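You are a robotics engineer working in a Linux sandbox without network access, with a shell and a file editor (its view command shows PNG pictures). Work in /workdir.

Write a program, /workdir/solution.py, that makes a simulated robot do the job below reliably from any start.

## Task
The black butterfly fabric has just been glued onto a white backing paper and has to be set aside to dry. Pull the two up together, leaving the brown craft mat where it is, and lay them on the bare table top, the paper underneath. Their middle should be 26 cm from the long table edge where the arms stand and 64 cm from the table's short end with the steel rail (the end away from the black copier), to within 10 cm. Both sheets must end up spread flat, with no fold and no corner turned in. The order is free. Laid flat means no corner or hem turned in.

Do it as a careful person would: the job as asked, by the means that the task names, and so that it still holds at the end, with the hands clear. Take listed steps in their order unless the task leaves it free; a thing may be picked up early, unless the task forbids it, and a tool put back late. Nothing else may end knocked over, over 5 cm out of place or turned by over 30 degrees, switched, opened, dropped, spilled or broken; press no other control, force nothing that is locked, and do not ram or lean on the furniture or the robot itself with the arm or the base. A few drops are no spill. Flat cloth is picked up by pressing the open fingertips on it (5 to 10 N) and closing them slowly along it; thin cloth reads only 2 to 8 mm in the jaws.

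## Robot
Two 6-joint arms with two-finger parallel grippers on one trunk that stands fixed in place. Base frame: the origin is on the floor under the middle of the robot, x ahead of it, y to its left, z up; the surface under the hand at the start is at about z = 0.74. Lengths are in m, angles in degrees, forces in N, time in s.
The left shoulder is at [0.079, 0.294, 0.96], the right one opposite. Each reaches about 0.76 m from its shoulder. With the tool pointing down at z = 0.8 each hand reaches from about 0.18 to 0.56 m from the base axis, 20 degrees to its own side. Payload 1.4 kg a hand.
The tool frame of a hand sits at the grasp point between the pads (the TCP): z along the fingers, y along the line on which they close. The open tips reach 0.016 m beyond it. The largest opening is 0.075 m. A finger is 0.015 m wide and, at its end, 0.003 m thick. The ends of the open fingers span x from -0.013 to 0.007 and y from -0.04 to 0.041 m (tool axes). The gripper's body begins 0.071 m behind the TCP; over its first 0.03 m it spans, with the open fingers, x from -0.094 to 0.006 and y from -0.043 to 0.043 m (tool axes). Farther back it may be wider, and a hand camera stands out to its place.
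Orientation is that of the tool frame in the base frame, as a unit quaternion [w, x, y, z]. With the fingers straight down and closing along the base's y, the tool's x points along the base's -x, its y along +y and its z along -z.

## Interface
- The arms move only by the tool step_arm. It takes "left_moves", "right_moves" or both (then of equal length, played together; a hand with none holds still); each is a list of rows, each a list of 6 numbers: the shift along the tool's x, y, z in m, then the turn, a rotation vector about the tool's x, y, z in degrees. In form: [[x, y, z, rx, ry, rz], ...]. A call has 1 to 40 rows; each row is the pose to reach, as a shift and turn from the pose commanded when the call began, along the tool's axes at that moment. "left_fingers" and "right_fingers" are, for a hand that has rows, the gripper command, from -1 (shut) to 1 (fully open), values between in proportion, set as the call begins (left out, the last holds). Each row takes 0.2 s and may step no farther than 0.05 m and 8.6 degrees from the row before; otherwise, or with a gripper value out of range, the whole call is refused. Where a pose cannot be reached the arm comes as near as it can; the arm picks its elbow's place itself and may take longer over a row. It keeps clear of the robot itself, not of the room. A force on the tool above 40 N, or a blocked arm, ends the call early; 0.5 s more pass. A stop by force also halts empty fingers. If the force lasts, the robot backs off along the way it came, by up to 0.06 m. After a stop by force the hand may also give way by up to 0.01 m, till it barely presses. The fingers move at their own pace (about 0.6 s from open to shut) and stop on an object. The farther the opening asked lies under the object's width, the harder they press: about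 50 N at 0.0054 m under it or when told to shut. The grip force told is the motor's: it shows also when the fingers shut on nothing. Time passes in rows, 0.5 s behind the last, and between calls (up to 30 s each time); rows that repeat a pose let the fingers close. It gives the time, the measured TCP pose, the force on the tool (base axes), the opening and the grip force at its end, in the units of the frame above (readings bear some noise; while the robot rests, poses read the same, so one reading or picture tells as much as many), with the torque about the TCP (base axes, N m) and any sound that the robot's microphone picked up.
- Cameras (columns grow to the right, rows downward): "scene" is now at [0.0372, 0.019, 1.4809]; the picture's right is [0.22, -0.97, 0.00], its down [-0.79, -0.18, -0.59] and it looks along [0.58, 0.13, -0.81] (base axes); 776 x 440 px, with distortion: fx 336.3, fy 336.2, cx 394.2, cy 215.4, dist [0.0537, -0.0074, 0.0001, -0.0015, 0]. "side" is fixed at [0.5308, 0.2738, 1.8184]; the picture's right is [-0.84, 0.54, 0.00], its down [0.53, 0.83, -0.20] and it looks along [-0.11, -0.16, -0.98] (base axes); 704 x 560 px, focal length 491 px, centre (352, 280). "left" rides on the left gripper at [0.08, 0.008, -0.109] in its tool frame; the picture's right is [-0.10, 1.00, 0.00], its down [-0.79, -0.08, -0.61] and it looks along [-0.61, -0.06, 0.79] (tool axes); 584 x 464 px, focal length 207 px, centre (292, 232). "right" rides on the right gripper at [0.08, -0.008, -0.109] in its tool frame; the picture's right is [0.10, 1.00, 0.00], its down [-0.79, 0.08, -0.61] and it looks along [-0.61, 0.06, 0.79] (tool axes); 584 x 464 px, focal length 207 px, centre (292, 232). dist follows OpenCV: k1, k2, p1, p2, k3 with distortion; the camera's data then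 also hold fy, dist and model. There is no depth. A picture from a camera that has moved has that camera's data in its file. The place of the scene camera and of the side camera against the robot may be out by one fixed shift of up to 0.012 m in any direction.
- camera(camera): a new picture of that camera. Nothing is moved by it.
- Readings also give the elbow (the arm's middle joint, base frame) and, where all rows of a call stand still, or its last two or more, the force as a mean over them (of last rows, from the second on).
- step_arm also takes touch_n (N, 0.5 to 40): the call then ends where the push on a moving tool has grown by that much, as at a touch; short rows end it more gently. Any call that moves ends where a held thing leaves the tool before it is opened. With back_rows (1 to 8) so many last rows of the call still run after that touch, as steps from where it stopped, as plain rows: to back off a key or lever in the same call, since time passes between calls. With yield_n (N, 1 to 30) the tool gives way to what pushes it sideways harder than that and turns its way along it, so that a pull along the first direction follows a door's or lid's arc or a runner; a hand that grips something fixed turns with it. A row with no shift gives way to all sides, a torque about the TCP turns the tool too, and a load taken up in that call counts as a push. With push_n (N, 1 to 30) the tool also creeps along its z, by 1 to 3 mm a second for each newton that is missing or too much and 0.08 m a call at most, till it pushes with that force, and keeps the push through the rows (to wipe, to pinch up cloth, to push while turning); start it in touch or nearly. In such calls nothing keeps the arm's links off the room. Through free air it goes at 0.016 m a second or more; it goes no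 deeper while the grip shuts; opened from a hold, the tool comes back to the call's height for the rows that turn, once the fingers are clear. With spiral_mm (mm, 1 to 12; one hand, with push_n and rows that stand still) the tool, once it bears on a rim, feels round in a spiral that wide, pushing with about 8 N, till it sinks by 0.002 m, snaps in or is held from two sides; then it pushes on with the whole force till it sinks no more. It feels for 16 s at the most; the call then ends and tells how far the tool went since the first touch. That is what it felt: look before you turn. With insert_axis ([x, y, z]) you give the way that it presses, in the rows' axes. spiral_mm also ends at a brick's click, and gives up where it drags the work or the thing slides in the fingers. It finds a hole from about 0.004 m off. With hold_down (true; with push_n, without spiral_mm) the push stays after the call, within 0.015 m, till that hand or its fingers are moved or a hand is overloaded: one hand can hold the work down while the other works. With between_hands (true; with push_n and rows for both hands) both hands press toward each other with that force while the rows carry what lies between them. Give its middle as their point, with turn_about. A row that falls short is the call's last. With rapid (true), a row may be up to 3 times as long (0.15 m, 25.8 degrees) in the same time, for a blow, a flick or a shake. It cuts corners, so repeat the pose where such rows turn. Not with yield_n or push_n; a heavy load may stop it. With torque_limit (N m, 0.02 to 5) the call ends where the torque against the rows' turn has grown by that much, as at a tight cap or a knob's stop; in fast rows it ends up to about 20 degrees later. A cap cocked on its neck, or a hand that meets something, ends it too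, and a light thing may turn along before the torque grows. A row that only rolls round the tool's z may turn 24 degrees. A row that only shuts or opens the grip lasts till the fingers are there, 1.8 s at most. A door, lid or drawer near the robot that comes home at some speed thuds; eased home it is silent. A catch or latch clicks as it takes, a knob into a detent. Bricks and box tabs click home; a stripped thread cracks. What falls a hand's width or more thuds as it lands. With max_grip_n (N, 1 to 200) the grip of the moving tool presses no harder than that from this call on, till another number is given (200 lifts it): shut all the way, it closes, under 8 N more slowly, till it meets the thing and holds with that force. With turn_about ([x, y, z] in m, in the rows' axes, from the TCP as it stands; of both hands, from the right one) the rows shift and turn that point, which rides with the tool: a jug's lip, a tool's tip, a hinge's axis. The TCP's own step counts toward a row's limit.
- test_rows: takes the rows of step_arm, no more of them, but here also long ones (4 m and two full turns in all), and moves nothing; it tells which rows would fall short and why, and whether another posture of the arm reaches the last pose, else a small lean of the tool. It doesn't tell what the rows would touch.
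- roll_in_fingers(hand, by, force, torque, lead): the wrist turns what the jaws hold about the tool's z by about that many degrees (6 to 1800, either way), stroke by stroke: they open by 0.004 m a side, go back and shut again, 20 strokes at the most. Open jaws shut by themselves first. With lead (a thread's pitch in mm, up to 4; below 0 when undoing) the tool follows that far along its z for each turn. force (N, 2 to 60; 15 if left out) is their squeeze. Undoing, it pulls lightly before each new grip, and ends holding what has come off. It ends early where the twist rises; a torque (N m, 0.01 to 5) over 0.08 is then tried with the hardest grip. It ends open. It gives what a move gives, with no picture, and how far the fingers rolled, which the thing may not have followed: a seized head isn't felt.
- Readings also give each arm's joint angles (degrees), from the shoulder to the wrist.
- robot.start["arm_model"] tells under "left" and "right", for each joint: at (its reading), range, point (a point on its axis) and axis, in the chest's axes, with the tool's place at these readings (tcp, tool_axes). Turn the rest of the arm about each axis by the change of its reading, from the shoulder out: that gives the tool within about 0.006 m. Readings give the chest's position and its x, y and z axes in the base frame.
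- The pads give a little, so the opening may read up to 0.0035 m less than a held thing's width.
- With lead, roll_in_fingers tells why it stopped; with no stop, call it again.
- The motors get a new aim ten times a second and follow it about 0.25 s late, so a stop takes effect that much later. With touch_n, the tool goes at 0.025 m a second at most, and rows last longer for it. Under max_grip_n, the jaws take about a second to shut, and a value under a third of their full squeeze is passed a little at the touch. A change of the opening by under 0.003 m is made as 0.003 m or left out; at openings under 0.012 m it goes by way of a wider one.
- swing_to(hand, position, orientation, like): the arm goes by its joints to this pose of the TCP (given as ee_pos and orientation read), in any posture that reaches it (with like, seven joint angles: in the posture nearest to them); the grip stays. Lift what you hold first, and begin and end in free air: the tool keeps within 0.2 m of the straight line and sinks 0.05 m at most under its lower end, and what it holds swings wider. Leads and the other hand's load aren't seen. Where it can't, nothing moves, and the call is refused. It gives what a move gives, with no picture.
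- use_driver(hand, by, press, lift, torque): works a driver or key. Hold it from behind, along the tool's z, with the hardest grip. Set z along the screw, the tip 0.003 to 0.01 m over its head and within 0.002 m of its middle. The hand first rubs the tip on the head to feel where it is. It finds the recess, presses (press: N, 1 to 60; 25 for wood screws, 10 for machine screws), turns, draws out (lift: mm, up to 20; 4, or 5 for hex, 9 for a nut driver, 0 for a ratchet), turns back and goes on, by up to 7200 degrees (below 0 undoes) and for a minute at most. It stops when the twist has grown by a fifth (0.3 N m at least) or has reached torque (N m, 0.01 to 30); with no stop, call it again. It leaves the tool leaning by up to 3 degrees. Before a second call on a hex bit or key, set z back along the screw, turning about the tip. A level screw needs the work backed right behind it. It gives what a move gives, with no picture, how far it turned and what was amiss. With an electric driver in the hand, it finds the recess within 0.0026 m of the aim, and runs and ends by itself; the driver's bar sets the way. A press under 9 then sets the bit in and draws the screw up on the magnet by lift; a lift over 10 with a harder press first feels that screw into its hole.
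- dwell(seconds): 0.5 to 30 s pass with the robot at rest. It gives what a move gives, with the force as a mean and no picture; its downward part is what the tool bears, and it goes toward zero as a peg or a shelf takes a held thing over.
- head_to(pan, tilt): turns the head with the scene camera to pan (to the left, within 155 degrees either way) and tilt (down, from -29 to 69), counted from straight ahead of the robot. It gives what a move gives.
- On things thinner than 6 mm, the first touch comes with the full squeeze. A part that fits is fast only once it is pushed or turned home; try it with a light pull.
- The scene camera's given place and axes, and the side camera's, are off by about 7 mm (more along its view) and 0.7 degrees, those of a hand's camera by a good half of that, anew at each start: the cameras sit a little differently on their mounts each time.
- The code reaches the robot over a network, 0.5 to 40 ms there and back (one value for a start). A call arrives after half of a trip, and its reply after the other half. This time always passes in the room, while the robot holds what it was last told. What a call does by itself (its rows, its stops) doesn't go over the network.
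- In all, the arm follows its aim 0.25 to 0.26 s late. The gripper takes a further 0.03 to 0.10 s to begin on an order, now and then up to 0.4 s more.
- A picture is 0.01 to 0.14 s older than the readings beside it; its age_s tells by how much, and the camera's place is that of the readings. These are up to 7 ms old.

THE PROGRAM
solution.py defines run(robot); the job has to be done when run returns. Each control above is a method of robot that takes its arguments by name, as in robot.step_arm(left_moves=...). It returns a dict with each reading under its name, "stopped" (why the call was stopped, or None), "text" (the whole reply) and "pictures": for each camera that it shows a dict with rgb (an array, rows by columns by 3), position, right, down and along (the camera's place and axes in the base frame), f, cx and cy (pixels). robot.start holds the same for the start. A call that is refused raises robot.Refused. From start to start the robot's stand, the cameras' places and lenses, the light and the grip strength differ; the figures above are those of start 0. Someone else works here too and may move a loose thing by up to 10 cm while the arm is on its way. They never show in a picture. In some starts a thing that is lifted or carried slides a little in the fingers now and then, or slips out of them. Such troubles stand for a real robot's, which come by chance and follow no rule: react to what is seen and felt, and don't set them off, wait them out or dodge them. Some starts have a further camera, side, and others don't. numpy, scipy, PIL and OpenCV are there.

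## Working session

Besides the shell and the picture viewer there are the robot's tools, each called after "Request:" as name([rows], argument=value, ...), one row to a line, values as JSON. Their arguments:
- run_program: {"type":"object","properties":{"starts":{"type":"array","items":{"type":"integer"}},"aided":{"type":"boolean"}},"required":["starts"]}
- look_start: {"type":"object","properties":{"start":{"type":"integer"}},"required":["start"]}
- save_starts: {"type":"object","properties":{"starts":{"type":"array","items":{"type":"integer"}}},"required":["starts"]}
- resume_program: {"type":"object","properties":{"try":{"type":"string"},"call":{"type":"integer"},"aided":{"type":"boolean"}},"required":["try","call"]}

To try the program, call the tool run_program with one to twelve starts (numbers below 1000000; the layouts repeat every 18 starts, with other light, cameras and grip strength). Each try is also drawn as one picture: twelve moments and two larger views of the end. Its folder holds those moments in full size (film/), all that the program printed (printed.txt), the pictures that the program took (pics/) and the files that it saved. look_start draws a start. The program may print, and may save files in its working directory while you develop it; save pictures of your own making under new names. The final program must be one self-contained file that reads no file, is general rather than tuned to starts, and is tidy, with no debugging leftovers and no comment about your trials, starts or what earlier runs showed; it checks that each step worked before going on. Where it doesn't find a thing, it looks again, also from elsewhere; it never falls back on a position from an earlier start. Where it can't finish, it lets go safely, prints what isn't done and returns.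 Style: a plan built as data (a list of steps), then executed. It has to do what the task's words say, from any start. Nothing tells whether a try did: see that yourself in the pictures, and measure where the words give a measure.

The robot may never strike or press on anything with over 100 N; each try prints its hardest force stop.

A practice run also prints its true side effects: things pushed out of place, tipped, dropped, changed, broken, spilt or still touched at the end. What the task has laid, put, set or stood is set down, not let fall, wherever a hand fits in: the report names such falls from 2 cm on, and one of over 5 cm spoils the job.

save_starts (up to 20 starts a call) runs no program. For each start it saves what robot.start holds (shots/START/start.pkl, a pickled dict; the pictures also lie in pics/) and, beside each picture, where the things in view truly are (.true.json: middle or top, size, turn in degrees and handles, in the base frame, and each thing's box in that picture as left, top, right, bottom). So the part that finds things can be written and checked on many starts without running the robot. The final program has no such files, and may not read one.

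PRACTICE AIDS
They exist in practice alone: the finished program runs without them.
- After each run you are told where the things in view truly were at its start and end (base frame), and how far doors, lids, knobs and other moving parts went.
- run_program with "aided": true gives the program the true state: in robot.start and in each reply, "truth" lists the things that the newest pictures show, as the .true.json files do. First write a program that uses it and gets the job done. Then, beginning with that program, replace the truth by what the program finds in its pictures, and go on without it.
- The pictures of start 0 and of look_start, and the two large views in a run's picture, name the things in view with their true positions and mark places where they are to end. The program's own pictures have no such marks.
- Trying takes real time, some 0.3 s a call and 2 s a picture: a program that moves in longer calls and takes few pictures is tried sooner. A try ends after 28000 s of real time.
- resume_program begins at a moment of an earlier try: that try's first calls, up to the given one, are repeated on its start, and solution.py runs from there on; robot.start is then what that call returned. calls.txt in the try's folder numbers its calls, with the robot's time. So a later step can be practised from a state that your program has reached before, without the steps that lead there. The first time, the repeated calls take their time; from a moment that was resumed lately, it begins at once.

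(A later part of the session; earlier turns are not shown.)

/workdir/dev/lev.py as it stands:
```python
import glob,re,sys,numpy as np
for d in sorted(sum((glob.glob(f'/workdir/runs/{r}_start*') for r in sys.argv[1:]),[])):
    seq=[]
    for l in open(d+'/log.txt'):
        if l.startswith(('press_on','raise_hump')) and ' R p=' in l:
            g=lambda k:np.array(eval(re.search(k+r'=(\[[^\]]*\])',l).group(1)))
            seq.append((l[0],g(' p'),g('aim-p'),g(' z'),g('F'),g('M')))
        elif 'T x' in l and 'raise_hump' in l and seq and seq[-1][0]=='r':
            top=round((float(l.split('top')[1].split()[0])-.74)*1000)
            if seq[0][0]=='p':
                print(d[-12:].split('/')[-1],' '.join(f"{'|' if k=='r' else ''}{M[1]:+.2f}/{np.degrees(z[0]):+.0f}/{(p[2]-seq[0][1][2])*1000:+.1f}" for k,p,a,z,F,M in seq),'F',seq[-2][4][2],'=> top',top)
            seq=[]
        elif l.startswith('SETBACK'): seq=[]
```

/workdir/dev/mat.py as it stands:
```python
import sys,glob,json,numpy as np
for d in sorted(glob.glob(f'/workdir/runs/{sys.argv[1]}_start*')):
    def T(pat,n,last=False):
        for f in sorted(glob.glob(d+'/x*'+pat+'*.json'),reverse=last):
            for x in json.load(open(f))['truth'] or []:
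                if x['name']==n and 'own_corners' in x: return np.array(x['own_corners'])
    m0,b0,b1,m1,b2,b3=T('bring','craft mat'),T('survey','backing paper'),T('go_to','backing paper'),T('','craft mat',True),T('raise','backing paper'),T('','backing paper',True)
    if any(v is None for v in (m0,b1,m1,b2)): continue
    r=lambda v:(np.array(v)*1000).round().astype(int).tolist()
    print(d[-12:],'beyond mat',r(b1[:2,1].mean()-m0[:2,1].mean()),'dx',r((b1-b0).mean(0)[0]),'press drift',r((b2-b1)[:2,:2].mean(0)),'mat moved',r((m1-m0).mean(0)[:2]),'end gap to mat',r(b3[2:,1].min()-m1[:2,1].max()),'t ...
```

Request:
run_program(starts=[302,2,14,12,308,311,314,306], aided=true)

```text
start 302: the program ran to its end; ended at 67 s after 52 calls; force stops 0; side effects: none; picture: runs/023_start302/film.png
truly, at the start (base frame, m): backing paper middle [0.46, -0.216, 0.74], its own corners [[0.617, -0.042, 0.74], [0.303, -0.042, 0.74], [0.303, -0.39, 0.74], [0.617, -0.39, 0.74]], 100% lying open; craft table gluing end top [0.56, 0.26, 0.74], turned 180.0 degrees; butterfly fabric middle [0.46, -0.213, 0.741], its own corners [[0.617, -0.042, 0.741], [0.303, -0.042, 0.741], [0.303, -0.384, 0.741], [0.617, -0.384, 0.741]], 100% lying open; craft mat middle [0.488, -0.205, 0.74], its own corners [[0.673, 0.048, 0.74], [0.295, 0.042, 0.74], [0.303, -0.458, 0.74], [0.681, -0.452, 0.74]], 100% lying open
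truly, at the end (base frame, m): backing paper middle [0.516, 0.279, 0.741], its own corners [[0.681, 0.445, 0.74], [0.368, 0.46, 0.745], [0.351, 0.113, 0.74], [0.665, 0.098, 0.74]], 100% lying open; craft table gluing end top [0.56, 0.26, 0.74], turned 180.0 degrees; butterfly fabric middle [0.516, 0.282, 0.741], its own corners [[0.681, 0.445, 0.741], [0.368, 0.46, 0.746], [0.351, 0.118, 0.741], [0.665, 0.103, 0.741]], 100% lying open; long acrylic block middle [0.36, -0.649, 0.746], turned -166.0 degrees; plastic spoon middle [0.462, -0.591, 0.746], turned 23.0 degrees; lace daisy middle [0.432, -0.65, 0.75], turned to 0.0 degrees (shut -100.0, open 100.0); lace daisy middle [0.422, -0.668, 0.75], turned to 0.0 degrees (shut -100.0, open 100.0); lace daisy middle [0.445, -0.634, 0.75], turned to 0.0 degrees (shut -100.0, open 100.0); lace daisy middle [0.416, -0.688, 0.75], turned to -0.0 degrees (shut -100.0, open 100.0); lace daisy middle [0.413, -0.708, 0.75], turned to -0.0 degrees (shut -100.0, open 100.0); lace daisy middle [0.412, -0.729, 0.75], turned to -0.0 degrees (shut -100.0, open 100.0); dabbing sponge middle [0.366, -0.771, 0.749]; square acrylic block middle [0.498, -0.586, 0.744], turned -153.0 degrees; lace daisy middle [0.413, -0.75, 0.75], turned to -0.0 degrees (shut -100.0, open 100.0); craft stick middle [0.504, -0.684, 0.741], turned 118.0 degrees; copy button middle [0.397, -0.883, 0.902], slid to -0.0 (shut 0.0, open 0.002)
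truly, parts that move: lace daisy turns from -100 (shut) to 100 (open) degrees: 0 at the start, 0 to 0 on the way, 0 at the end; lace daisy turns from -100 (shut) to 100 (open) degrees: 0 at the start, 0 to 0 on the way, 0 at the end; lace daisy turns from -100 (shut) to 100 (open) degrees: 0 at the start, 0 to 0 on the way, 0 at the end; lace daisy turns from -100 (shut) to 100 (open) degrees: -0 at the start, -0 to -0 on the way, -0 at the end; lace daisy turns from -100 (shut) to 100 (open) degrees: -0 at the start, -0 to -0 on the way, -0 at the end; lace daisy turns from -100 (shut) to 100 (open) degrees: -0 at the start, -0 to -0 on the way, -0 at the end; lace daisy turns from -100 (shut) to 100 (open) degrees: -0 at the start, -0 to -0 on the way, -0 at the end; lace daisy turns from -100 (shut) to 100 (open) degrees: -0 at the start, -0 to -0 on the way, -0 at the end
Done, 4 cm from the spot.

start 2: the program ran to its end; ended at 125 s after 101 calls; force stops 0; side effects: none; picture: runs/023_start2/film.png
truly, at the start (base frame, m): backing paper middle [0.46, -0.216, 0.74], its own corners [[0.617, -0.042, 0.74], [0.303, -0.042, 0.74], [0.303, -0.39, 0.74], [0.617, -0.39, 0.74]], 100% lying open; craft table gluing end top [0.56, 0.26, 0.74], turned 180.0 degrees; butterfly fabric middle [0.46, -0.213, 0.741], its own corners [[0.617, -0.042, 0.741], [0.303, -0.042, 0.741], [0.303, -0.384, 0.741], [0.617, -0.384, 0.741]], 100% lying open; craft mat middle [0.488, -0.205, 0.74], its own corners [[0.673, 0.048, 0.74], [0.295, 0.042, 0.74], [0.303, -0.458, 0.74], [0.681, -0.452, 0.74]], 100% lying open
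truly, at the end (base frame, m): backing paper middle [0.54, 0.262, 0.74], its own corners [[0.692, 0.44, 0.74], [0.379, 0.431, 0.74], [0.388, 0.084, 0.74], [0.702, 0.092, 0.74]], 100% lying open; craft table gluing end top [0.56, 0.26, 0.74], turned 180.0 degrees; butterfly fabric middle [0.54, 0.265, 0.741], its own corners [[0.692, 0.44, 0.741], [0.379, 0.431, 0.741], [0.388, 0.089, 0.741], [0.702, 0.098, 0.741]], 100% lying open; long acrylic block middle [0.36, -0.649, 0.746], turned -166.0 degrees; plastic spoon middle [0.462, -0.591, 0.746], turned 23.0 degrees; lace daisy middle [0.432, -0.65, 0.75], turned to 0.0 degrees (shut -100.0, open 100.0); lace daisy middle [0.422, -0.668, 0.75], turned to 0.0 degrees (shut -100.0, open 100.0); lace daisy middle [0.445, -0.634, 0.75], turned to 0.0 degrees (shut -100.0, open 100.0); lace daisy middle [0.416, -0.688, 0.75], turned to -0.0 degrees (shut -100.0, open 100.0); lace daisy middle [0.413, -0.708, 0.75], turned to -0.0 degrees (shut -100.0, open 100.0); lace daisy middle [0.412, -0.729, 0.75], turned to -0.0 degrees (shut -100.0, open 100.0); square acrylic block middle [0.498, -0.586, 0.744], turned -153.0 degrees; dabbing sponge middle [0.366, -0.771, 0.749]; lace daisy middle [0.413, -0.75, 0.75], turned to -0.0 degrees (shut -100.0, open 100.0); stop button middle [0.358, -0.892, 0.907], slid to -0.0 (shut 0.0, open 0.002); craft stick middle [0.504, -0.684, 0.741], turned 118.0 degrees
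truly, parts that move: reset button slides from 0 (shut) to 2 (open) mm: -0 at the start, -0 to -0 on the way, -0 at the end; copy button slides from 0 (shut) to 2 (open) mm: -0 at the start, -0 to -0 on the way, -0 at the end; lace daisy turns from -100 (shut) to 100 (open) degrees: 0 at the start, 0 to 0 on the way, 0 at the end; lace daisy turns from -100 (shut) to 100 (open) degrees: 0 at the start, 0 to 0 on the way, 0 at the end; lace daisy turns from -100 (shut) to 100 (open) degrees: 0 at the start, 0 to 0 on the way, 0 at the end; lace daisy turns from -100 (shut) to 100 (open) degrees: -0 at the start, -0 to -0 on the way, -0 at the end; lace daisy turns from -100 (shut) to 100 (open) degrees: -0 at the start, -0 to -0 on the way, -0 at the end; lace daisy turns from -100 (shut) to 100 (open) degrees: -0 at the start, -0 to -0 on the way, -0 at the end
Could not bring both hands to that edge: the sheets have been moved.
Could not draw the sheets' left edge out onto the bare table: the sheets did not come far enough.
Done, 2 cm from the spot.

start 14: the program ran to its end; ended at 107 s after 90 calls; force stops 0; side effects: none; picture: runs/023_start14/film.png
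truly, at the start (base frame, m): backing paper middle [0.46, -0.216, 0.74], its own corners [[0.617, -0.042, 0.74], [0.303, -0.042, 0.74], [0.303, -0.39, 0.74], [0.617, -0.39, 0.74]], 100% lying open; craft table gluing end top [0.56, 0.26, 0.74], turned 180.0 degrees; butterfly fabric middle [0.46, -0.213, 0.741], its own corners [[0.617, -0.042, 0.741], [0.303, -0.042, 0.741], [0.303, -0.384, 0.741], [0.617, -0.384, 0.741]], 100% lying open; craft mat middle [0.488, -0.205, 0.74], its own corners [[0.673, 0.048, 0.74], [0.295, 0.042, 0.74], [0.303, -0.458, 0.74], [0.681, -0.452, 0.74]], 100% lying open
truly, at the end (base frame, m): backing paper middle [0.55, 0.251, 0.741], its own corners [[0.69, 0.438, 0.74], [0.379, 0.411, 0.74], [0.408, 0.064, 0.74], [0.721, 0.092, 0.74]], 100% lying open; craft table gluing end top [0.56, 0.26, 0.74], turned 180.0 degrees; butterfly fabric middle [0.55, 0.254, 0.741], its own corners [[0.69, 0.438, 0.741], [0.379, 0.411, 0.741], [0.408, 0.07, 0.741], [0.721, 0.097, 0.741]], 100% lying open; long acrylic block middle [0.36, -0.649, 0.746], turned -166.0 degrees; plastic spoon middle [0.462, -0.591, 0.746], turned 23.0 degrees; lace daisy middle [0.432, -0.65, 0.75], turned to 0.0 degrees (shut -100.0, open 100.0); lace daisy middle [0.422, -0.668, 0.75], turned to 0.0 degrees (shut -100.0, open 100.0); lace daisy middle [0.445, -0.634, 0.75], turned to 0.0 degrees (shut -100.0, open 100.0); lace daisy middle [0.416, -0.688, 0.75], turned to -0.0 degrees (shut -100.0, open 100.0); lace daisy middle [0.413, -0.708, 0.75], turned to -0.0 degrees (shut -100.0, open 100.0); lace daisy middle [0.412, -0.729, 0.75], turned to -0.0 degrees (shut -100.0, open 100.0); square acrylic block middle [0.498, -0.586, 0.744], turned -153.0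 degrees; dabbing sponge middle [0.366, -0.771, 0.749]; lace daisy middle [0.413, -0.75, 0.75], turned to -0.0 degrees (shut -100.0, open 100.0); stop button middle [0.358, -0.892, 0.907], slid to -0.0 (shut 0.0, open 0.002); craft stick middle [0.504, -0.684, 0.741], turned 118.0 degrees
truly, parts that move: lace daisy turns from -100 (shut) to 100 (open) degrees: 0 at the start, 0 to 0 on the way, 0 at the end; lace daisy turns from -100 (shut) to 100 (open) degrees: 0 at the start, 0 to 0 on the way, 0 at the end; lace daisy turns from -100 (shut) to 100 (open) degrees: 0 at the start, 0 to 0 on the way, 0 at the end; lace daisy turns from -100 (shut) to 100 (open) degrees: -0 at the start, -0 to -0 on the way, -0 at the end; lace daisy turns from -100 (shut) to 100 (open) degrees: -0 at the start, -0 to -0 on the way, -0 at the end; lace daisy turns from -100 (shut) to 100 (open) degrees: -0 at the start, -0 to -0 on the way, -0 at the end; stop button slides from 0 (shut) to 2 (open) mm: -0 at the start, -0 to -0 on the way, -0 at the end; lace daisy turns from -100 (shut) to 100 (open) degrees: -0 at the start, -0 to -0 on the way, -0 at the end
Could not arch the edge: the edge did not arch.
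Done, 2 cm from the spot.

start 12: the program ran to its end; ended at 73 s after 62 calls; force stops 0; side effects: none; picture: runs/023_start12/film.png
truly, at the start (base frame, m): backing paper middle [0.41, -0.216, 0.74], its own corners [[0.567, -0.042, 0.74], [0.253, -0.042, 0.74], [0.253, -0.39, 0.74], [0.567, -0.39, 0.74]], 100% lying open; craft table gluing end top [0.51, 0.26, 0.74], turned 180.0 degrees; butterfly fabric middle [0.41, -0.213, 0.741], its own corners [[0.567, -0.042, 0.741], [0.253, -0.042, 0.741], [0.253, -0.384, 0.741], [0.567, -0.384, 0.741]], 100% lying open; craft mat middle [0.438, -0.205, 0.74], its own corners [[0.623, 0.048, 0.74], [0.245, 0.042, 0.74], [0.253, -0.458, 0.74], [0.631, -0.452, 0.74]], 100% lying open; glue spreader middle [0.673, -0.338, 0.744], turned -172.0 degrees
truly, at the end (base frame, m): backing paper middle [0.492, 0.271, 0.741], its own corners [[0.643, 0.45, 0.74], [0.33, 0.44, 0.744], [0.341, 0.092, 0.74], [0.655, 0.102, 0.74]], 100% lying open; craft table gluing end top [0.51, 0.26, 0.74], turned 180.0 degrees; butterfly fabric middle [0.492, 0.274, 0.741], its own corners [[0.643, 0.45, 0.741], [0.33, 0.44, 0.744], [0.341, 0.098, 0.741], [0.654, 0.108, 0.741]], 100% lying open; long acrylic block middle [0.31, -0.649, 0.746], turned -166.0 degrees; plastic spoon middle [0.412, -0.591, 0.746], turned 23.0 degrees; lace daisy middle [0.382, -0.65, 0.75], turned to 0.0 degrees (shut -100.0, open 100.0); lace daisy middle [0.395, -0.634, 0.75], turned to 0.0 degrees (shut -100.0, open 100.0); lace daisy middle [0.372, -0.668, 0.75], turned to 0.0 degrees (shut -100.0, open 100.0); lace daisy middle [0.366, -0.688, 0.75], turned to -0.0 degrees (shut -100.0, open 100.0); lace daisy middle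 [0.363, -0.708, 0.75], turned to -0.0 degrees (shut -100.0, open 100.0); square acrylic block middle [0.448, -0.586, 0.744], turned -153.0 degrees; lace daisy middle [0.362, -0.729, 0.75], turned to -0.0 degrees (shut -100.0, open 100.0); dabbing sponge middle [0.316, -0.771, 0.749]; lace daisy middle [0.363, -0.75, 0.75], turned to -0.0 degrees (shut -100.0, open 100.0); craft stick middle [0.454, -0.684, 0.741], turned 118.0 degrees; reset button middle [0.378, -0.862, 0.89], slid to -0.0 (shut 0.0, open 0.002)
truly, parts that move: lace daisy turns from -100 (shut) to 100 (open) degrees: -0 at the start, -0 to -0 on the way, -0 at the end; lace daisy turns from -100 (shut) to 100 (open) degrees: 0 at the start, 0 to 0 on the way, 0 at the end; lace daisy turns from -100 (shut) to 100 (open) degrees: 0 at the start, 0 to 0 on the way, 0 at the end; lace daisy turns from -100 (shut) to 100 (open) degrees: 0 at the start, 0 to 0 on the way, 0 at the end; lace daisy turns from -100 (shut) to 100 (open) degrees: 0 at the start, 0 to 0 on the way, 0 at the end; lace daisy turns from -100 (shut) to 100 (open) degrees: -0 at the start, -0 to -0 on the way, -0 at the end; lace daisy turns from -100 (shut) to 100 (open) degrees: -0 at the start, -0 to -0 on the way, -0 at the end; lace daisy turns from -100 (shut) to 100 (open) degrees: -0 at the start, -0 to -0 on the way, -0 at the end
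Could not pull them up: injected.
Done, 1 cm from the spot.

start 308: the program ran to its end; ended at 64 s after 51 calls; force stops 0; side effects: none; picture: runs/023_start308/film.png
truly, at the start (base frame, m): backing paper middle [0.46, -0.216, 0.74], its own corners [[0.617, -0.042, 0.74], [0.303, -0.042, 0.74], [0.303, -0.39, 0.74], [0.617, -0.39, 0.74]], 100% lying open; craft table gluing end top [0.56, 0.26, 0.74], turned 180.0 degrees; butterfly fabric middle [0.46, -0.213, 0.741], its own corners [[0.617, -0.042, 0.741], [0.303, -0.042, 0.741], [0.303, -0.384, 0.741], [0.617, -0.384, 0.741]], 100% lying open; craft mat middle [0.488, -0.205, 0.74], its own corners [[0.673, 0.048, 0.74], [0.295, 0.042, 0.74], [0.303, -0.458, 0.74], [0.681, -0.452, 0.74]], 100% lying open
truly, at the end (base frame, m): backing paper middle [0.516, 0.269, 0.74], its own corners [[0.667, 0.448, 0.74], [0.353, 0.438, 0.74], [0.364, 0.091, 0.74], [0.678, 0.1, 0.74]], 100% lying open; craft table gluing end top [0.56, 0.26, 0.74], turned 180.0 degrees; butterfly fabric middle [0.515, 0.272, 0.741], its own corners [[0.667, 0.448, 0.741], [0.353, 0.438, 0.741], [0.364, 0.097, 0.741], [0.678, 0.106, 0.741]], 100% lying open; long acrylic block middle [0.36, -0.649, 0.746], turned -166.0 degrees; plastic spoon middle [0.462, -0.591, 0.746], turned 23.0 degrees; lace daisy middle [0.432, -0.65, 0.75], turned to 0.0 degrees (shut -100.0, open 100.0); lace daisy middle [0.422, -0.668, 0.75], turned to 0.0 degrees (shut -100.0, open 100.0); lace daisy middle [0.445, -0.634, 0.75], turned to 0.0 degrees (shut -100.0, open 100.0); lace daisy middle [0.416, -0.688, 0.75], turned to -0.0 degrees (shut -100.0, open 100.0); lace daisy middle [0.413, -0.708, 0.75], turned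 to -0.0 degrees (shut -100.0, open 100.0); lace daisy middle [0.412, -0.729, 0.75], turned to -0.0 degrees (shut -100.0, open 100.0); dabbing sponge middle [0.366, -0.771, 0.749]; square acrylic block middle [0.498, -0.586, 0.744], turned -153.0 degrees; lace daisy middle [0.413, -0.75, 0.75], turned to -0.0 degrees (shut -100.0, open 100.0); stop button middle [0.358, -0.892, 0.907], slid to -0.0 (shut 0.0, open 0.002); copy button middle [0.397, -0.883, 0.902], slid to -0.0 (shut 0.0, open 0.002)
truly, parts that move: lace daisy turns from -100 (shut) to 100 (open) degrees: 0 at the start, 0 to 0 on the way, 0 at the end; lace daisy turns from -100 (shut) to 100 (open) degrees: 0 at the start, 0 to 0 on the way, 0 at the end; lace daisy turns from -100 (shut) to 100 (open) degrees: 0 at the start, 0 to 0 on the way, 0 at the end; lace daisy turns from -100 (shut) to 100 (open) degrees: -0 at the start, -0 to -0 on the way, -0 at the end; lace daisy turns from -100 (shut) to 100 (open) degrees: -0 at the start, -0 to -0 on the way, -0 at the end; lace daisy turns from -100 (shut) to 100 (open) degrees: -0 at the start, -0 to -0 on the way, -0 at the end; lace daisy turns from -100 (shut) to 100 (open) degrees: -0 at the start, -0 to -0 on the way, -0 at the end; lace daisy turns from -100 (shut) to 100 (open) degrees: -0 at the start, -0 to -0 on the way, -0 at the end
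Done, 4 cm from the spot.

start 311: the program ran to its end; ended at 71 s after 57 calls; force stops 0; side effects: none; picture: runs/023_start311/film.png
truly, at the start (base frame, m): backing paper middle [0.46, -0.216, 0.74], its own corners [[0.617, -0.042, 0.74], [0.303, -0.042, 0.74], [0.303, -0.39, 0.74], [0.617, -0.39, 0.74]], 100% lying open; craft table gluing end top [0.56, 0.26, 0.74], turned 180.0 degrees; butterfly fabric middle [0.46, -0.213, 0.741], its own corners [[0.617, -0.042, 0.741], [0.303, -0.042, 0.741], [0.303, -0.384, 0.741], [0.617, -0.384, 0.741]], 100% lying open; craft mat middle [0.488, -0.205, 0.74], its own corners [[0.673, 0.048, 0.74], [0.295, 0.042, 0.74], [0.303, -0.458, 0.74], [0.681, -0.452, 0.74]], 100% lying open
truly, at the end (base frame, m): backing paper middle [0.539, 0.267, 0.74], its own corners [[0.679, 0.454, 0.74], [0.367, 0.427, 0.74], [0.397, 0.08, 0.74], [0.71, 0.108, 0.74]], 100% lying open; craft table gluing end top [0.56, 0.26, 0.74], turned 180.0 degrees; butterfly fabric middle [0.538, 0.27, 0.741], its own corners [[0.679, 0.454, 0.741], [0.367, 0.427, 0.741], [0.397, 0.086, 0.741], [0.71, 0.113, 0.741]], 100% lying open; long acrylic block middle [0.36, -0.649, 0.746], turned -166.0 degrees; plastic spoon middle [0.462, -0.591, 0.746], turned 23.0 degrees; lace daisy middle [0.432, -0.65, 0.75], turned to 0.0 degrees (shut -100.0, open 100.0); lace daisy middle [0.422, -0.668, 0.75], turned to 0.0 degrees (shut -100.0, open 100.0); lace daisy middle [0.445, -0.634, 0.75], turned to 0.0 degrees (shut -100.0, open 100.0); lace daisy middle [0.416, -0.688, 0.75], turned to -0.0 degrees (shut -100.0, open 100.0); lace daisy middle [0.413, -0.708, 0.75], turned to -0.0 degrees (shut -100.0, open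 100.0); lace daisy middle [0.412, -0.729, 0.75], turned to -0.0 degrees (shut -100.0, open 100.0); dabbing sponge middle [0.366, -0.771, 0.749]; square acrylic block middle [0.498, -0.586, 0.744], turned -153.0 degrees; lace daisy middle [0.413, -0.75, 0.75], turned to -0.0 degrees (shut -100.0, open 100.0); stop button middle [0.358, -0.892, 0.907], slid to -0.0 (shut 0.0, open 0.002); copy button middle [0.397, -0.883, 0.902], slid to -0.0 (shut 0.0, open 0.002)
truly, parts that move: lace daisy turns from -100 (shut) to 100 (open) degrees: 0 at the start, 0 to 0 on the way, 0 at the end; lace daisy turns from -100 (shut) to 100 (open) degrees: 0 at the start, 0 to 0 on the way, 0 at the end; lace daisy turns from -100 (shut) to 100 (open) degrees: 0 at the start, 0 to 0 on the way, 0 at the end; lace daisy turns from -100 (shut) to 100 (open) degrees: -0 at the start, -0 to -0 on the way, -0 at the end; lace daisy turns from -100 (shut) to 100 (open) degrees: -0 at the start, -0 to -0 on the way, -0 at the end; lace daisy turns from -100 (shut) to 100 (open) degrees: -0 at the start, -0 to -0 on the way, -0 at the end; reset button slides from 0 (shut) to 2 (open) mm: -0 at the start, -0 to -0 on the way, -0 at the end; lace daisy turns from -100 (shut) to 100 (open) degrees: -0 at the start, -0 to -0 on the way, -0 at the end
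Done, 2 cm from the spot.

start 314: the program ran to its end; ended at 67 s after 53 calls; force stops 0; side effects: none; picture: runs/023_start314/film.png
truly, at the start (base frame, m): backing paper middle [0.46, -0.216, 0.74], its own corners [[0.617, -0.042, 0.74], [0.303, -0.042, 0.74], [0.303, -0.39, 0.74], [0.617, -0.39, 0.74]], 100% lying open; craft table gluing end top [0.56, 0.26, 0.74], turned -180.0 degrees; butterfly fabric middle [0.46, -0.213, 0.741], its own corners [[0.617, -0.042, 0.741], [0.303, -0.042, 0.741], [0.303, -0.384, 0.741], [0.617, -0.384, 0.741]], 100% lying open; craft mat middle [0.488, -0.205, 0.74], its own corners [[0.673, 0.048, 0.74], [0.295, 0.042, 0.74], [0.303, -0.458, 0.74], [0.681, -0.452, 0.74]], 100% lying open
truly, at the end (base frame, m): backing paper middle [0.546, 0.263, 0.741], its own corners [[0.695, 0.444, 0.741], [0.383, 0.43, 0.741], [0.397, 0.083, 0.74], [0.711, 0.096, 0.74]], 100% lying open; craft table gluing end top [0.56, 0.26, 0.74], turned -180.0 degrees; butterfly fabric middle [0.546, 0.266, 0.741], its own corners [[0.695, 0.444, 0.741], [0.383, 0.43, 0.742], [0.397, 0.089, 0.741], [0.71, 0.102, 0.741]], 100% lying open; long acrylic block middle [0.36, -0.649, 0.746], turned -166.0 degrees; plastic spoon middle [0.462, -0.59, 0.746], turned 23.0 degrees; lace daisy middle [0.432, -0.65, 0.75], turned to 0.0 degrees (shut -100.0, open 100.0); lace daisy middle [0.446, -0.634, 0.75], turned to 0.0 degrees (shut -100.0, open 100.0); lace daisy middle [0.422, -0.668, 0.75], turned to 0.0 degrees (shut -100.0, open 100.0); lace daisy middle [0.416, -0.688, 0.75], turned to -0.0 degrees (shut -100.0, open 100.0); lace daisy middle [0.413, -0.708, 0.75], turned to -0.0 degrees (shut -100.0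, open 100.0); square acrylic block middle [0.498, -0.586, 0.744], turned -153.0 degrees; lace daisy middle [0.412, -0.729, 0.75], turned to -0.0 degrees (shut -100.0, open 100.0); dabbing sponge middle [0.366, -0.771, 0.749]; lace daisy middle [0.413, -0.749, 0.75], turned to -0.0 degrees (shut -100.0, open 100.0); craft stick middle [0.504, -0.684, 0.741], turned 118.0 degrees; stop button middle [0.358, -0.892, 0.907], slid to -0.0 (shut 0.0, open 0.002)
truly, parts that move: stop button slides from 0 (shut) to 2 (open) mm: -0 at the start, -0 to -0 on the way, -0 at the end; lace daisy turns from -100 (shut) to 100 (open) degrees: 0 at the start, 0 to 0 on the way, 0 at the end; lace daisy turns from -100 (shut) to 100 (open) degrees: 0 at the start, 0 to 0 on the way, 0 at the end; lace daisy turns from -100 (shut) to 100 (open) degrees: 0 at the start, 0 to 0 on the way, 0 at the end; lace daisy turns from -100 (shut) to 100 (open) degrees: -0 at the start, -0 to -0 on the way, -0 at the end; lace daisy turns from -100 (shut) to 100 (open) degrees: -0 at the start, -0 to -0 on the way, -0 at the end; lace daisy turns from -100 (shut) to 100 (open) degrees: -0 at the start, -0 to -0 on the way, -0 at the end; lace daisy turns from -100 (shut) to 100 (open) degrees: -0 at the start, -0 to -0 on the way, -0 at the end
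Done, 2 cm from the spot.

start 306: the program ran to its end; ended at 62 s after 51 calls; force stops 0; side effects: none; picture: runs/023_start306/film.png
truly, at the start (base frame, m): backing paper middle [0.41, -0.216, 0.74], its own corners [[0.567, -0.042, 0.74], [0.253, -0.042, 0.74], [0.253, -0.39, 0.74], [0.567, -0.39, 0.74]], 100% lying open; craft table gluing end top [0.51, 0.26, 0.74], turned 180.0 degrees; butterfly fabric middle [0.41, -0.213, 0.741], its own corners [[0.567, -0.042, 0.741], [0.253, -0.042, 0.741], [0.253, -0.384, 0.741], [0.567, -0.384, 0.741]], 100% lying open; craft mat middle [0.438, -0.205, 0.74], its own corners [[0.623, 0.048, 0.74], [0.245, 0.042, 0.74], [0.253, -0.458, 0.74], [0.631, -0.452, 0.74]], 100% lying open; glue spreader middle [0.673, -0.338, 0.744], turned -172.0 degrees
truly, at the end (base frame, m): backing paper middle [0.521, 0.247, 0.741], its own corners [[0.668, 0.429, 0.74], [0.355, 0.412, 0.74], [0.375, 0.064, 0.74], [0.688, 0.082, 0.74]], 100% lying open; craft table gluing end top [0.51, 0.26, 0.74], turned 180.0 degrees; butterfly fabric middle [0.521, 0.25, 0.741], its own corners [[0.668, 0.429, 0.741], [0.355, 0.412, 0.741], [0.374, 0.07, 0.741], [0.688, 0.088, 0.741]], 100% lying open; long acrylic block middle [0.31, -0.649, 0.746], turned -166.0 degrees; plastic spoon middle [0.412, -0.591, 0.746], turned 23.0 degrees; lace daisy middle [0.382, -0.65, 0.75], turned to 0.0 degrees (shut -100.0, open 100.0); lace daisy middle [0.395, -0.634, 0.75], turned to 0.0 degrees (shut -100.0, open 100.0); lace daisy middle [0.372, -0.668, 0.75], turned to 0.0 degrees (shut -100.0, open 100.0); lace daisy middle [0.366, -0.688, 0.75], turned to -0.0 degrees (shut -100.0, open 100.0); lace daisy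 middle [0.363, -0.708, 0.75], turned to -0.0 degrees (shut -100.0, open 100.0); square acrylic block middle [0.448, -0.586, 0.744], turned -153.0 degrees; lace daisy middle [0.362, -0.729, 0.75], turned to -0.0 degrees (shut -100.0, open 100.0); dabbing sponge middle [0.316, -0.771, 0.749]; lace daisy middle [0.363, -0.75, 0.75], turned to -0.0 degrees (shut -100.0, open 100.0); lace daisy middle [0.371, -0.768, 0.75], turned to -0.0 degrees (shut -100.0, open 100.0); craft stick middle [0.454, -0.684, 0.741], turned 118.0 degrees
truly, parts that move: lace daisy turns from -100 (shut) to 100 (open) degrees: -0 at the start, -0 to -0 on the way, -0 at the end; stop button slides from 0 (shut) to 2 (open) mm: -0 at the start, -0 to -0 on the way, -0 at the end; reset button slides from 0 (shut) to 2 (open) mm: -0 at the start, -0 to -0 on the way, -0 at the end; lace daisy turns from -100 (shut) to 100 (open) degrees: -0 at the start, -0 to -0 on the way, -0 at the end; copy button slides from 0 (shut) to 2 (open) mm: -0 at the start, -0 to -0 on the way, -0 at the end; lace daisy turns from -100 (shut) to 100 (open) degrees: -0 at the start, -0 to -0 on the way, -0 at the end; lace daisy turns from -100 (shut) to 100 (open) degrees: -0 at the start, -0 to -0 on the way, -0 at the end; lace daisy turns from -100 (shut) to 100 (open) degrees: 0 at the start, 0 to 0 on the way, 0 at the end
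Done, 1 cm from the spot.
```

```bash
cd /workdir; python dev/mat.py 023; python dev/lev.py 023; grep -E "FAULT|SETBACK|> (survey|find_sheets|see_hump|edge)" runs/023_start14/log.txt | cut -c1-200; echo; grep -E "FAULT|SETBACK|> (survey|find_sheets)" runs/023_start2/log.txt | cut -c1-200
```

```text
/023_start12 beyond mat 97 dx 3 press drift [11, 21] mat moved [4, -1] end gap to mat 47 to rack 33
/023_start14 beyond mat 85 dx -4 press drift [8, 9] mat moved [7, -6] end gap to mat 21 to rack 45
s/023_start2 beyond mat 164 dx 15 press drift [-104, -31] mat moved [-10, -27] end gap to mat 42 to rack 43
023_start302 beyond mat 88 dx -2 press drift [6, 10] mat moved [3, -3] end gap to mat 53 to rack 23
023_start306 beyond mat 84 dx 1 press drift [9, 18] mat moved [2, -1] end gap to mat 18 to rack 54
023_start308 beyond mat 92 dx 18 press drift [3, 7] mat moved [6, -3] end gap to mat 48 to rack 35
023_start311 beyond mat 90 dx 10 press drift [8, 11] mat moved [6, -2] end gap to mat 36 to rack 29
023_start314 beyond mat 92 dx -1 press drift [11, 15] mat moved [3, -1] end gap to mat 38 to rack 39
023_start12 +0.66/+2/+0.0 +0.61/+2/-0.3 +0.43/+1/-1.3 -0.12/+1/-1.4 +0.00/+1/-1.5 |+0.21/+1/-1.4 F 13.2 => top 11
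023_start14 +0.56/+3/+0.0 +0.41/+2/-0.4 +0.32/+1/-1.4 +0.34/-1/-2.3 -0.19/-2/-2.6 -0.02/-2/-2.6 |+0.31/-1/-2.0 F 12.6 => top 6
023_start14 +0.50/+3/+0.0 +0.47/+2/-0.9 +0.44/+0/-1.6 +0.32/-1/-2.8 -0.21/-2/-2.9 -0.03/-1/-2.7 |+0.12/-1/-2.7 F 12.3 => top 21
023_start2 +0.56/-5/+0.0 +0.41/-6/-1.0 -0.04/-7/-1.7 |+0.14/-7/-1.5 F 12.2 => top 12
023_start302 +0.54/+3/+0.0 +0.35/+2/-0.3 +0.33/+1/-1.3 +0.43/-1/-2.2 +0.04/-2/-3.2 |+0.05/-2/-2.7 F 11.9 => top 12
023_start306 +0.59/+3/+0.0 +0.40/+2/-0.6 -0.05/+1/-1.2 |+0.10/+1/-1.2 F 12.7 => top 11
023_start308 +0.51/-1/+0.0 +0.42/-2/-0.8 -0.05/-3/-1.0 |+0.18/-3/-1.0 F 12.1 => top 13
023_start311 +0.41/-1/+0.0 +0.42/-0/-0.4 +0.27/-1/-0.5 +0.25/-2/-0.5 -0.13/-3/+1.1 -0.10/-3/+1.1 +0.21/-2/+0.5 -0.09/-2/+0.8 -0.02/-2/+0.7 |+0.14/-3/+0.1 F 11.4 => top 15
023_start314 +0.60/+3/+0.0 +0.12/+3/+0.4 +0.08/+3/+0.5 +0.00/+3/+0.9 |+0.21/+3/+1.0 F 12.4 => top 16
  > survey sheets [ 0.472 -0.226] -1.0 0.320x0.347 mat [ 0.498 -0.218] 0.0 0.387x0.513 spot [0.574 0.276 0.74 ] goal [0.573 0.258] -0.5 0.320x0.347
FAULT bring_edge_out
  > find_sheets [ 0.472 -0.226] -1.0 0.320x0.347 moved 0.000
  > find_sheets [ 0.487 -0.041] -0.4 0.320x0.347 moved 0.185
  > find_sheets [ 0.487 -0.041] -0.4 0.320x0.347 moved 0.000
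  > find_sheets [ 0.47  -0.047] -3.8 0.320x0.347 moved 0.010
  > edge 0.83 [0.4906 0.1353 0.7455] -5.8
  > see_hump crest [0.494  0.1415 0.7455] h 0.0059 toe [0.4882 0.1743 0.744 ] right [0.4896 0.0865 0.7647] shift [ 0.      0.0042 -0.0025]
  > see_hump crest [0.4941 0.1417 0.7455] h 0.0052 toe [0.4882 0.1743 0.744 ] right [0.4891 0.0864 0.7647] shift [ 0.      0.0042 -0.0025]
SETBACK raise_hump the edge did not arch
  > survey sheets [ 0.479 -0.037] -4.5 0.320x0.347 mat [ 0.507 -0.224] -1.8 0.387x0.514 spot [0.572 0.276 0.74 ] goal [0.571 0.258] -0.5 0.320x0.347
  > find_sheets [ 0.479 -0.037] -4.5 0.320x0.347 moved 0.000
  > edge 0.45 [0.4979 0.144  0.744 ] -7.5
  > see_hump crest [0.4941 0.1498 0.744 ] h 0.0252 toe [0.4979 0.184  0.7437] right [0.4948 0.0965 0.7644] shift [ 0.      0.0044 -0.0025]
  > see_hump crest [0.4816 0.1501 0.744 ] h 0.019 toe [0.4905 0.1678 0.744 ] right [0.4948 0.0965 0.7644] shift [ 0.      0.0044 -0.0025]
  > see_hump crest [0.4807 0.1495 0.744 ] h 0.0149 toe [0.477  0.1578 0.7439] right [0.4948 0.0965 0.7644] shift [ 0.      0.0044 -0.0025]
  > find_sheets [0.57  0.256] 3.9 0.320x0.347 moved 0.301

  > survey sheets [ 0.464 -0.216] -0.3 0.310x0.335 mat [ 0.492 -0.207] 0.7 0.376x0.496 spot [0.566 0.27  0.74 ] goal [0.566 0.258] 0.0 0.310x0.335
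FAULT bring_edge_out
  > find_sheets [ 0.464 -0.216] -0.4 0.310x0.335 moved 0.000
  > find_sheets [ 0.467 -0.036] -2.1 0.310x0.335 moved 0.180
  > find_sheets [ 0.467 -0.036] -2.1 0.310x0.335 moved 0.000
  > find_sheets [0.481 0.036] -4.2 0.310x0.335 moved 0.074
SETBACK go_to_edge the sheets have been moved
  > survey sheets [0.48  0.036] -4.2 0.310x0.335 mat [ 0.497 -0.212] 0.0 0.378x0.501 spot [0.564 0.27  0.74 ] goal [0.564 0.258] 0.0 0.310x0.335
  > find_sheets [0.481 0.036] -4.2 0.310x0.335 moved 0.001
  > find_sheets [ 0.373 -0.017] 22.3 0.310x0.335 moved 0.195
SETBACK bring_edge_out the sheets did not come far enough
  > survey sheets [ 0.372 -0.017] 22.8 0.310x0.335 mat [ 0.485 -0.23 ] 20.4 0.380x0.502 spot [0.564 0.27  0.74 ] goal [0.564 0.264] -0.5 0.310x0.335
  > find_sheets [ 0.372 -0.017] 22.7 0.310x0.335 moved 0.000
  > find_sheets [ 0.415 -0.006] 10.7 0.310x0.335 moved 0.080
  > find_sheets [ 0.415 -0.005] 10.9 0.310x0.335 moved 0.000
  > find_sheets [0.547 0.265] 1.3 0.310x0.335 moved 0.316
```

```bash
cd /workdir; ls runs/023_start2/x*.png | xargs -n1 basename | tr '\n' ' '; grep -nE "^(bring_edge|back_off)" runs/023_start2/log.txt | cut -c1-330 | sed -n '14,40p'; python - <<'E'
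import cv2,numpy as np,glob
d='/workdir/runs/023_start2/'
fs=sorted(glob.glob(d+'x*_scene.png'))
fs=[f for f in fs if int(f.split('/x')[1][:2]) in (8,10,11,12,15,16)]
print(fs)
ims=[cv2.imread(f) for f in fs]
cv2.imwrite('/workdir/dev/v.png',np.vstack([np.hstack(ims[i:i+2]) for i in range(0,6,2)]))
E
```

```text
x00_survey_scene.png x01_survey_scene.png x02_bring_edge_out_scene.png x03_bring_edge_out_scene.png x04_bring_edge_out_scene.png x05_shoved_scene.png x06_go_to_edge_scene.png x07_after-back_off_scene.png x08_survey_scene.png x09_survey_scene.png x10_bring_edge_out_scene.png x11_bring_edge_out_scene.png x12_after-back_off_scene.png x13_survey_scene.png x14_survey_scene.png x15_bring_edge_out_scene.png x16_bring_edge_out_scene.png x17_go_to_edge_scene.png x18_go_to_edge_left.png x19_raise_hump_left.png x20_raise_hump_left.png x21_slip_finger_under_left.png x22_slip_finger_under_left.png x23_after-slip_finger_under_left.png x24_after-pull_up_scene.png x25_after-lay_down_scene.png x26_put_right_scene.png 32:back_off t=35.2 L p=[0.4628,0.2079,0.8166] aim-p=[0.004,0.002,0.009] z=[0.25,-0.83,-0.49] F=[2.6,0.1,-3.6] M=[0.07,-0.03,0.05] w=0.04 toe=[0.4567,0.2033,0.789] R p=[0.4714,0.0759,0.8219] aim-p=[0.004,0.003,0.014] z=[0.01,0.48,-0.88] F=[-0.8,0.1,-2.6] M=[0.03,-0.04,-0.04] w=0.0747 
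33:back_off t=36.2 L p=[0.4595,0.208,0.8786] aim-p=[0.003,-0.0,0.001] z=[0.25,-0.83,-0.5] F=[4.3,0.0,-1.9] M=[0.07,-0.01,0.04] w=0.04 toe=[0.4533,0.2034,0.851] R p=[0.4738,0.0773,0.8952] aim-p=[-0.002,-0.001,-0.015] z=[0.03,0.5,-0.87] F=[-8.0,-6.4,-1.8] M=[0.02,-0.08,-0.02] w=0.0747 
34:back_off t=39.5 L p=[0.1333,0.5509,0.9943] aim-p=[-0.003,-0.001,0.006] z=[0.02,-0.02,-1.0] F=[-1.6,-5.2,-4.2] M=[0.01,-0.05,0.02] w=0.04 toe=[0.1169,0.5675,0.9776] R p=[0.199,-0.4981,1.0001] aim-p=[0.001,-0.002,-0.0] z=[0.0,-0.01,-1.0] F=[-2.7,5.9,-4.0] M=[-0.07,-0.01,-0.08] w=0.0747 
40:bring_edge_out t=49.0 L p=[0.4233,-0.0837,0.8089] aim-p=[-0.001,-0.007,0.001] z=[0.24,-0.24,-0.94] F=[-8.6,9.8,-0.3] M=[-0.08,-0.07,0.01] w=0.0 toe=[0.4255,-0.0814,0.7918] R p=[0.4682,-0.232,0.8144] aim-p=[-0.002,0.003,-0.004] z=[0.01,0.0,-1.0] F=[-10.0,-2.8,0.7] M=[0.03,-0.05,0.05] w=0.0 
43:bring_edge_out t=50.4 L p=[0.4238,-0.0933,0.7698] aim-p=[-0.001,0.003,-0.003] z=[0.24,-0.25,-0.94] F=[0.7,-0.8,1.9] M=[0.08,0.03,0.0] w=0.0 toe=[0.4261,-0.0912,0.7527] R p=[0.4691,-0.2298,0.7702] aim-p=[-0.003,0.001,-0.003] z=[0.01,0.0,-1.0] F=[-6.0,-1.1,2.3] M=[-0.01,-0.04,0.0] w=0.0 
44:bring_edge_out t=51.9 L p=[0.4267,-0.0983,0.7598] aim-p=[-0.008,0.012,-0.021] z=[0.27,-0.28,-0.92] F=[1.8,-1.9,7.3] M=[0.04,0.05,-0.03] w=0.0 toe=[0.4294,-0.0967,0.7427] R p=[0.4693,-0.2295,0.7545] aim-p=[-0.003,0.0,-0.032] z=[0.01,0.0,-1.0] F=[-5.2,-1.3,14.0] M=[0.03,-0.01,0.01] w=0.0 
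45:bring_edge_out t=53.9 L p=[0.3991,-0.1695,0.7617] aim-p=[-0.015,0.008,-0.023] z=[0.29,-0.28,-0.91] F=[-2.3,7.1,4.7] M=[0.01,-0.05,0.0] w=0.0 toe=[0.4022,-0.1679,0.7447] 
46:bring_edge_out t=55.1 L p=[0.3989,-0.1721,0.7633] aim-p=[0.0,0.003,-0.002] z=[0.3,-0.28,-0.91] F=[6.5,-7.9,1.2] M=[0.03,0.04,-0.05] w=0.0 toe=[0.4022,-0.1705,0.7463] R p=[0.4691,-0.2306,0.7562] aim-p=[0.0,0.001,-0.002] z=[0.01,-0.0,-1.0] F=[-0.7,-0.2,1.3] M=[0.02,0.06,0.01] w=0.0 
47:bring_edge_out t=56.0 L p=[0.398,-0.1706,0.8182] aim-p=[0.001,0.001,0.004] z=[0.29,-0.27,-0.92] F=[-3.3,4.6,-0.3] M=[-0.01,-0.1,0.02] w=0.0 toe=[0.4012,-0.1688,0.8012] R p=[0.4661,-0.231,0.8053] aim-p=[0.003,0.001,0.009] z=[-0.02,-0.01,-1.0] F=[-0.8,-0.3,-2.0] M=[-0.01,-0.04,0.04] w=0.0 
51:back_off t=57.2 L p=[0.3979,-0.1732,0.8225] aim-p=[0.0,0.003,-0.004] z=[0.29,-0.28,-0.91] F=[-1.9,3.4,2.0] M=[-0.05,-0.06,0.01] w=0.0 toe=[0.4011,-0.1716,0.8055] R p=[0.4662,-0.232,0.8055] aim-p=[-0.0,0.001,-0.0] z=[-0.02,-0.01,-1.0] F=[0.6,0.2,0.4] M=[-0.02,0.0,-0.02] w=0.0 
52:back_off t=58.3 L p=[0.3842,-0.1484,0.8213] aim-p=[0.004,0.0,0.013] z=[0.28,-0.26,-0.92] F=[7.3,-10.0,0.1] M=[0.03,0.02,0.05] w=0.0 toe=[0.3872,-0.1464,0.8043] R p=[0.4628,-0.2316,0.8233] aim-p=[0.003,-0.0,0.012] z=[-0.04,-0.01,-1.0] F=[4.5,0.6,-1.4] M=[0.0,-0.02,0.07] w=0.0 
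53:back_off t=59.3 L p=[0.382,-0.1459,0.874] aim-p=[0.002,-0.003,0.006] z=[0.27,-0.25,-0.93] F=[-6.2,8.2,-2.8] M=[-0.03,-0.07,0.0] w=0.0 toe=[0.3849,-0.1438,0.857] R p=[0.4625,-0.232,0.8816] aim-p=[0.0,0.0,-0.002] z=[-0.04,-0.01,-1.0] F=[-1.8,-1.0,-3.3] M=[-0.01,-0.06,0.05] w=0.0 
54:back_off t=63.0 L p=[0.1318,0.5479,0.9954] aim-p=[-0.002,0.002,0.005] z=[0.02,-0.01,-1.0] F=[-1.1,-6.1,-3.4] M=[0.02,-0.05,0.06] w=0.0 toe=[0.1254,0.5473,0.9793] R p=[0.1988,-0.4971,0.9988] aim-p=[0.001,-0.003,0.001] z=[0.01,0.01,-1.0] F=[0.0,3.8,-3.5] M=[-0.06,-0.01,-0.09] w=0.0 
60:bring_edge_out t=72.4 L p=[0.4921,-0.0127,0.8168] aim-p=[0.005,-0.005,-0.007] z=[0.31,-0.23,-0.92] F=[-10.5,7.3,0.7] M=[-0.06,-0.05,0.02] w=0.0 toe=[0.4942,-0.0107,0.7997] R p=[0.4603,-0.2283,0.8144] aim-p=[0.0,0.001,-0.004] z=[0.0,0.0,-1.0] F=[-9.9,-1.4,1.0] M=[-0.04,-0.05,0.04] w=0.0 
63:bring_edge_out t=73.8 L p=[0.4971,-0.0173,0.7652] aim-p=[-0.0,-0.0,0.002] z=[0.3,-0.22,-0.93] F=[-5.3,3.3,1.2] M=[-0.02,0.06,0.02] w=0.0 toe=[0.4991,-0.0151,0.7481] R p=[0.4628,-0.2271,0.7687] aim-p=[-0.002,-0.0,-0.002] z=[0.01,0.0,-1.0] F=[-0.6,-1.0,2.2] M=[0.02,0.02,0.01] w=0.0 
64:bring_edge_out t=75.3 L p=[0.5096,-0.0254,0.7587] aim-p=[-0.017,0.011,-0.02] z=[0.35,-0.25,-0.9] F=[4.3,-2.7,6.1] M=[0.0,0.04,0.0] w=0.0 toe=[0.5127,-0.0238,0.7417] R p=[0.4634,-0.2272,0.7545] aim-p=[-0.003,0.0,-0.032] z=[0.01,0.0,-1.0] F=[-6.2,-1.7,14.9] M=[0.07,-0.04,0.02] w=0.0 
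65:bring_edge_out t=76.8 L p=[0.5573,-0.035,0.7588] aim-p=[0.023,0.02,-0.02] z=[0.34,-0.27,-0.9] F=[-3.4,-0.6,5.4] M=[-0.03,-0.08,0.07] w=0.0 toe=[0.5602,-0.0337,0.7417] 
66:bring_edge_out t=77.8 L p=[0.5436,-0.0395,0.7603] aim-p=[0.014,0.004,-0.001] z=[0.38,-0.28,-0.88] F=[9.3,-4.5,0.9] M=[-0.08,0.01,-0.05] w=0.0 toe=[0.5473,-0.0385,0.7434] R p=[0.4641,-0.2262,0.7562] aim-p=[0.0,-0.0,-0.002] z=[0.01,-0.0,-1.0] F=[4.1,-0.5,3.2] M=[0.05,-0.01,0.07] w=0.0 
67:bring_edge_out t=78.7 L p=[0.5261,-0.0348,0.7954] aim-p=[0.031,-0.0,0.023] z=[0.32,-0.25,-0.91] F=[-2.6,3.6,-1.7] M=[-0.01,-0.09,-0.02] w=0.0 toe=[0.5287,-0.033,0.7783] R p=[0.4605,-0.2266,0.8042] aim-p=[0.004,0.0,0.01] z=[-0.0,-0.0,-1.0] F=[5.1,0.9,-1.5] M=[0.02,-0.04,0.03] w=0.0 
['/workdir/runs/023_start2/x08_survey_scene.png', '/workdir/runs/023_start2/x10_bring_edge_out_scene.png', '/workdir/runs/023_start2/x11_bring_edge_out_scene.png', '/workdir/runs/023_start2/x12_after-back_off_scene.png', '/workdir/runs/023_start2/x15_bring_edge_out_scene.png', '/workdir/runs/023_start2/x16_bring_edge_out_scene.png']
```

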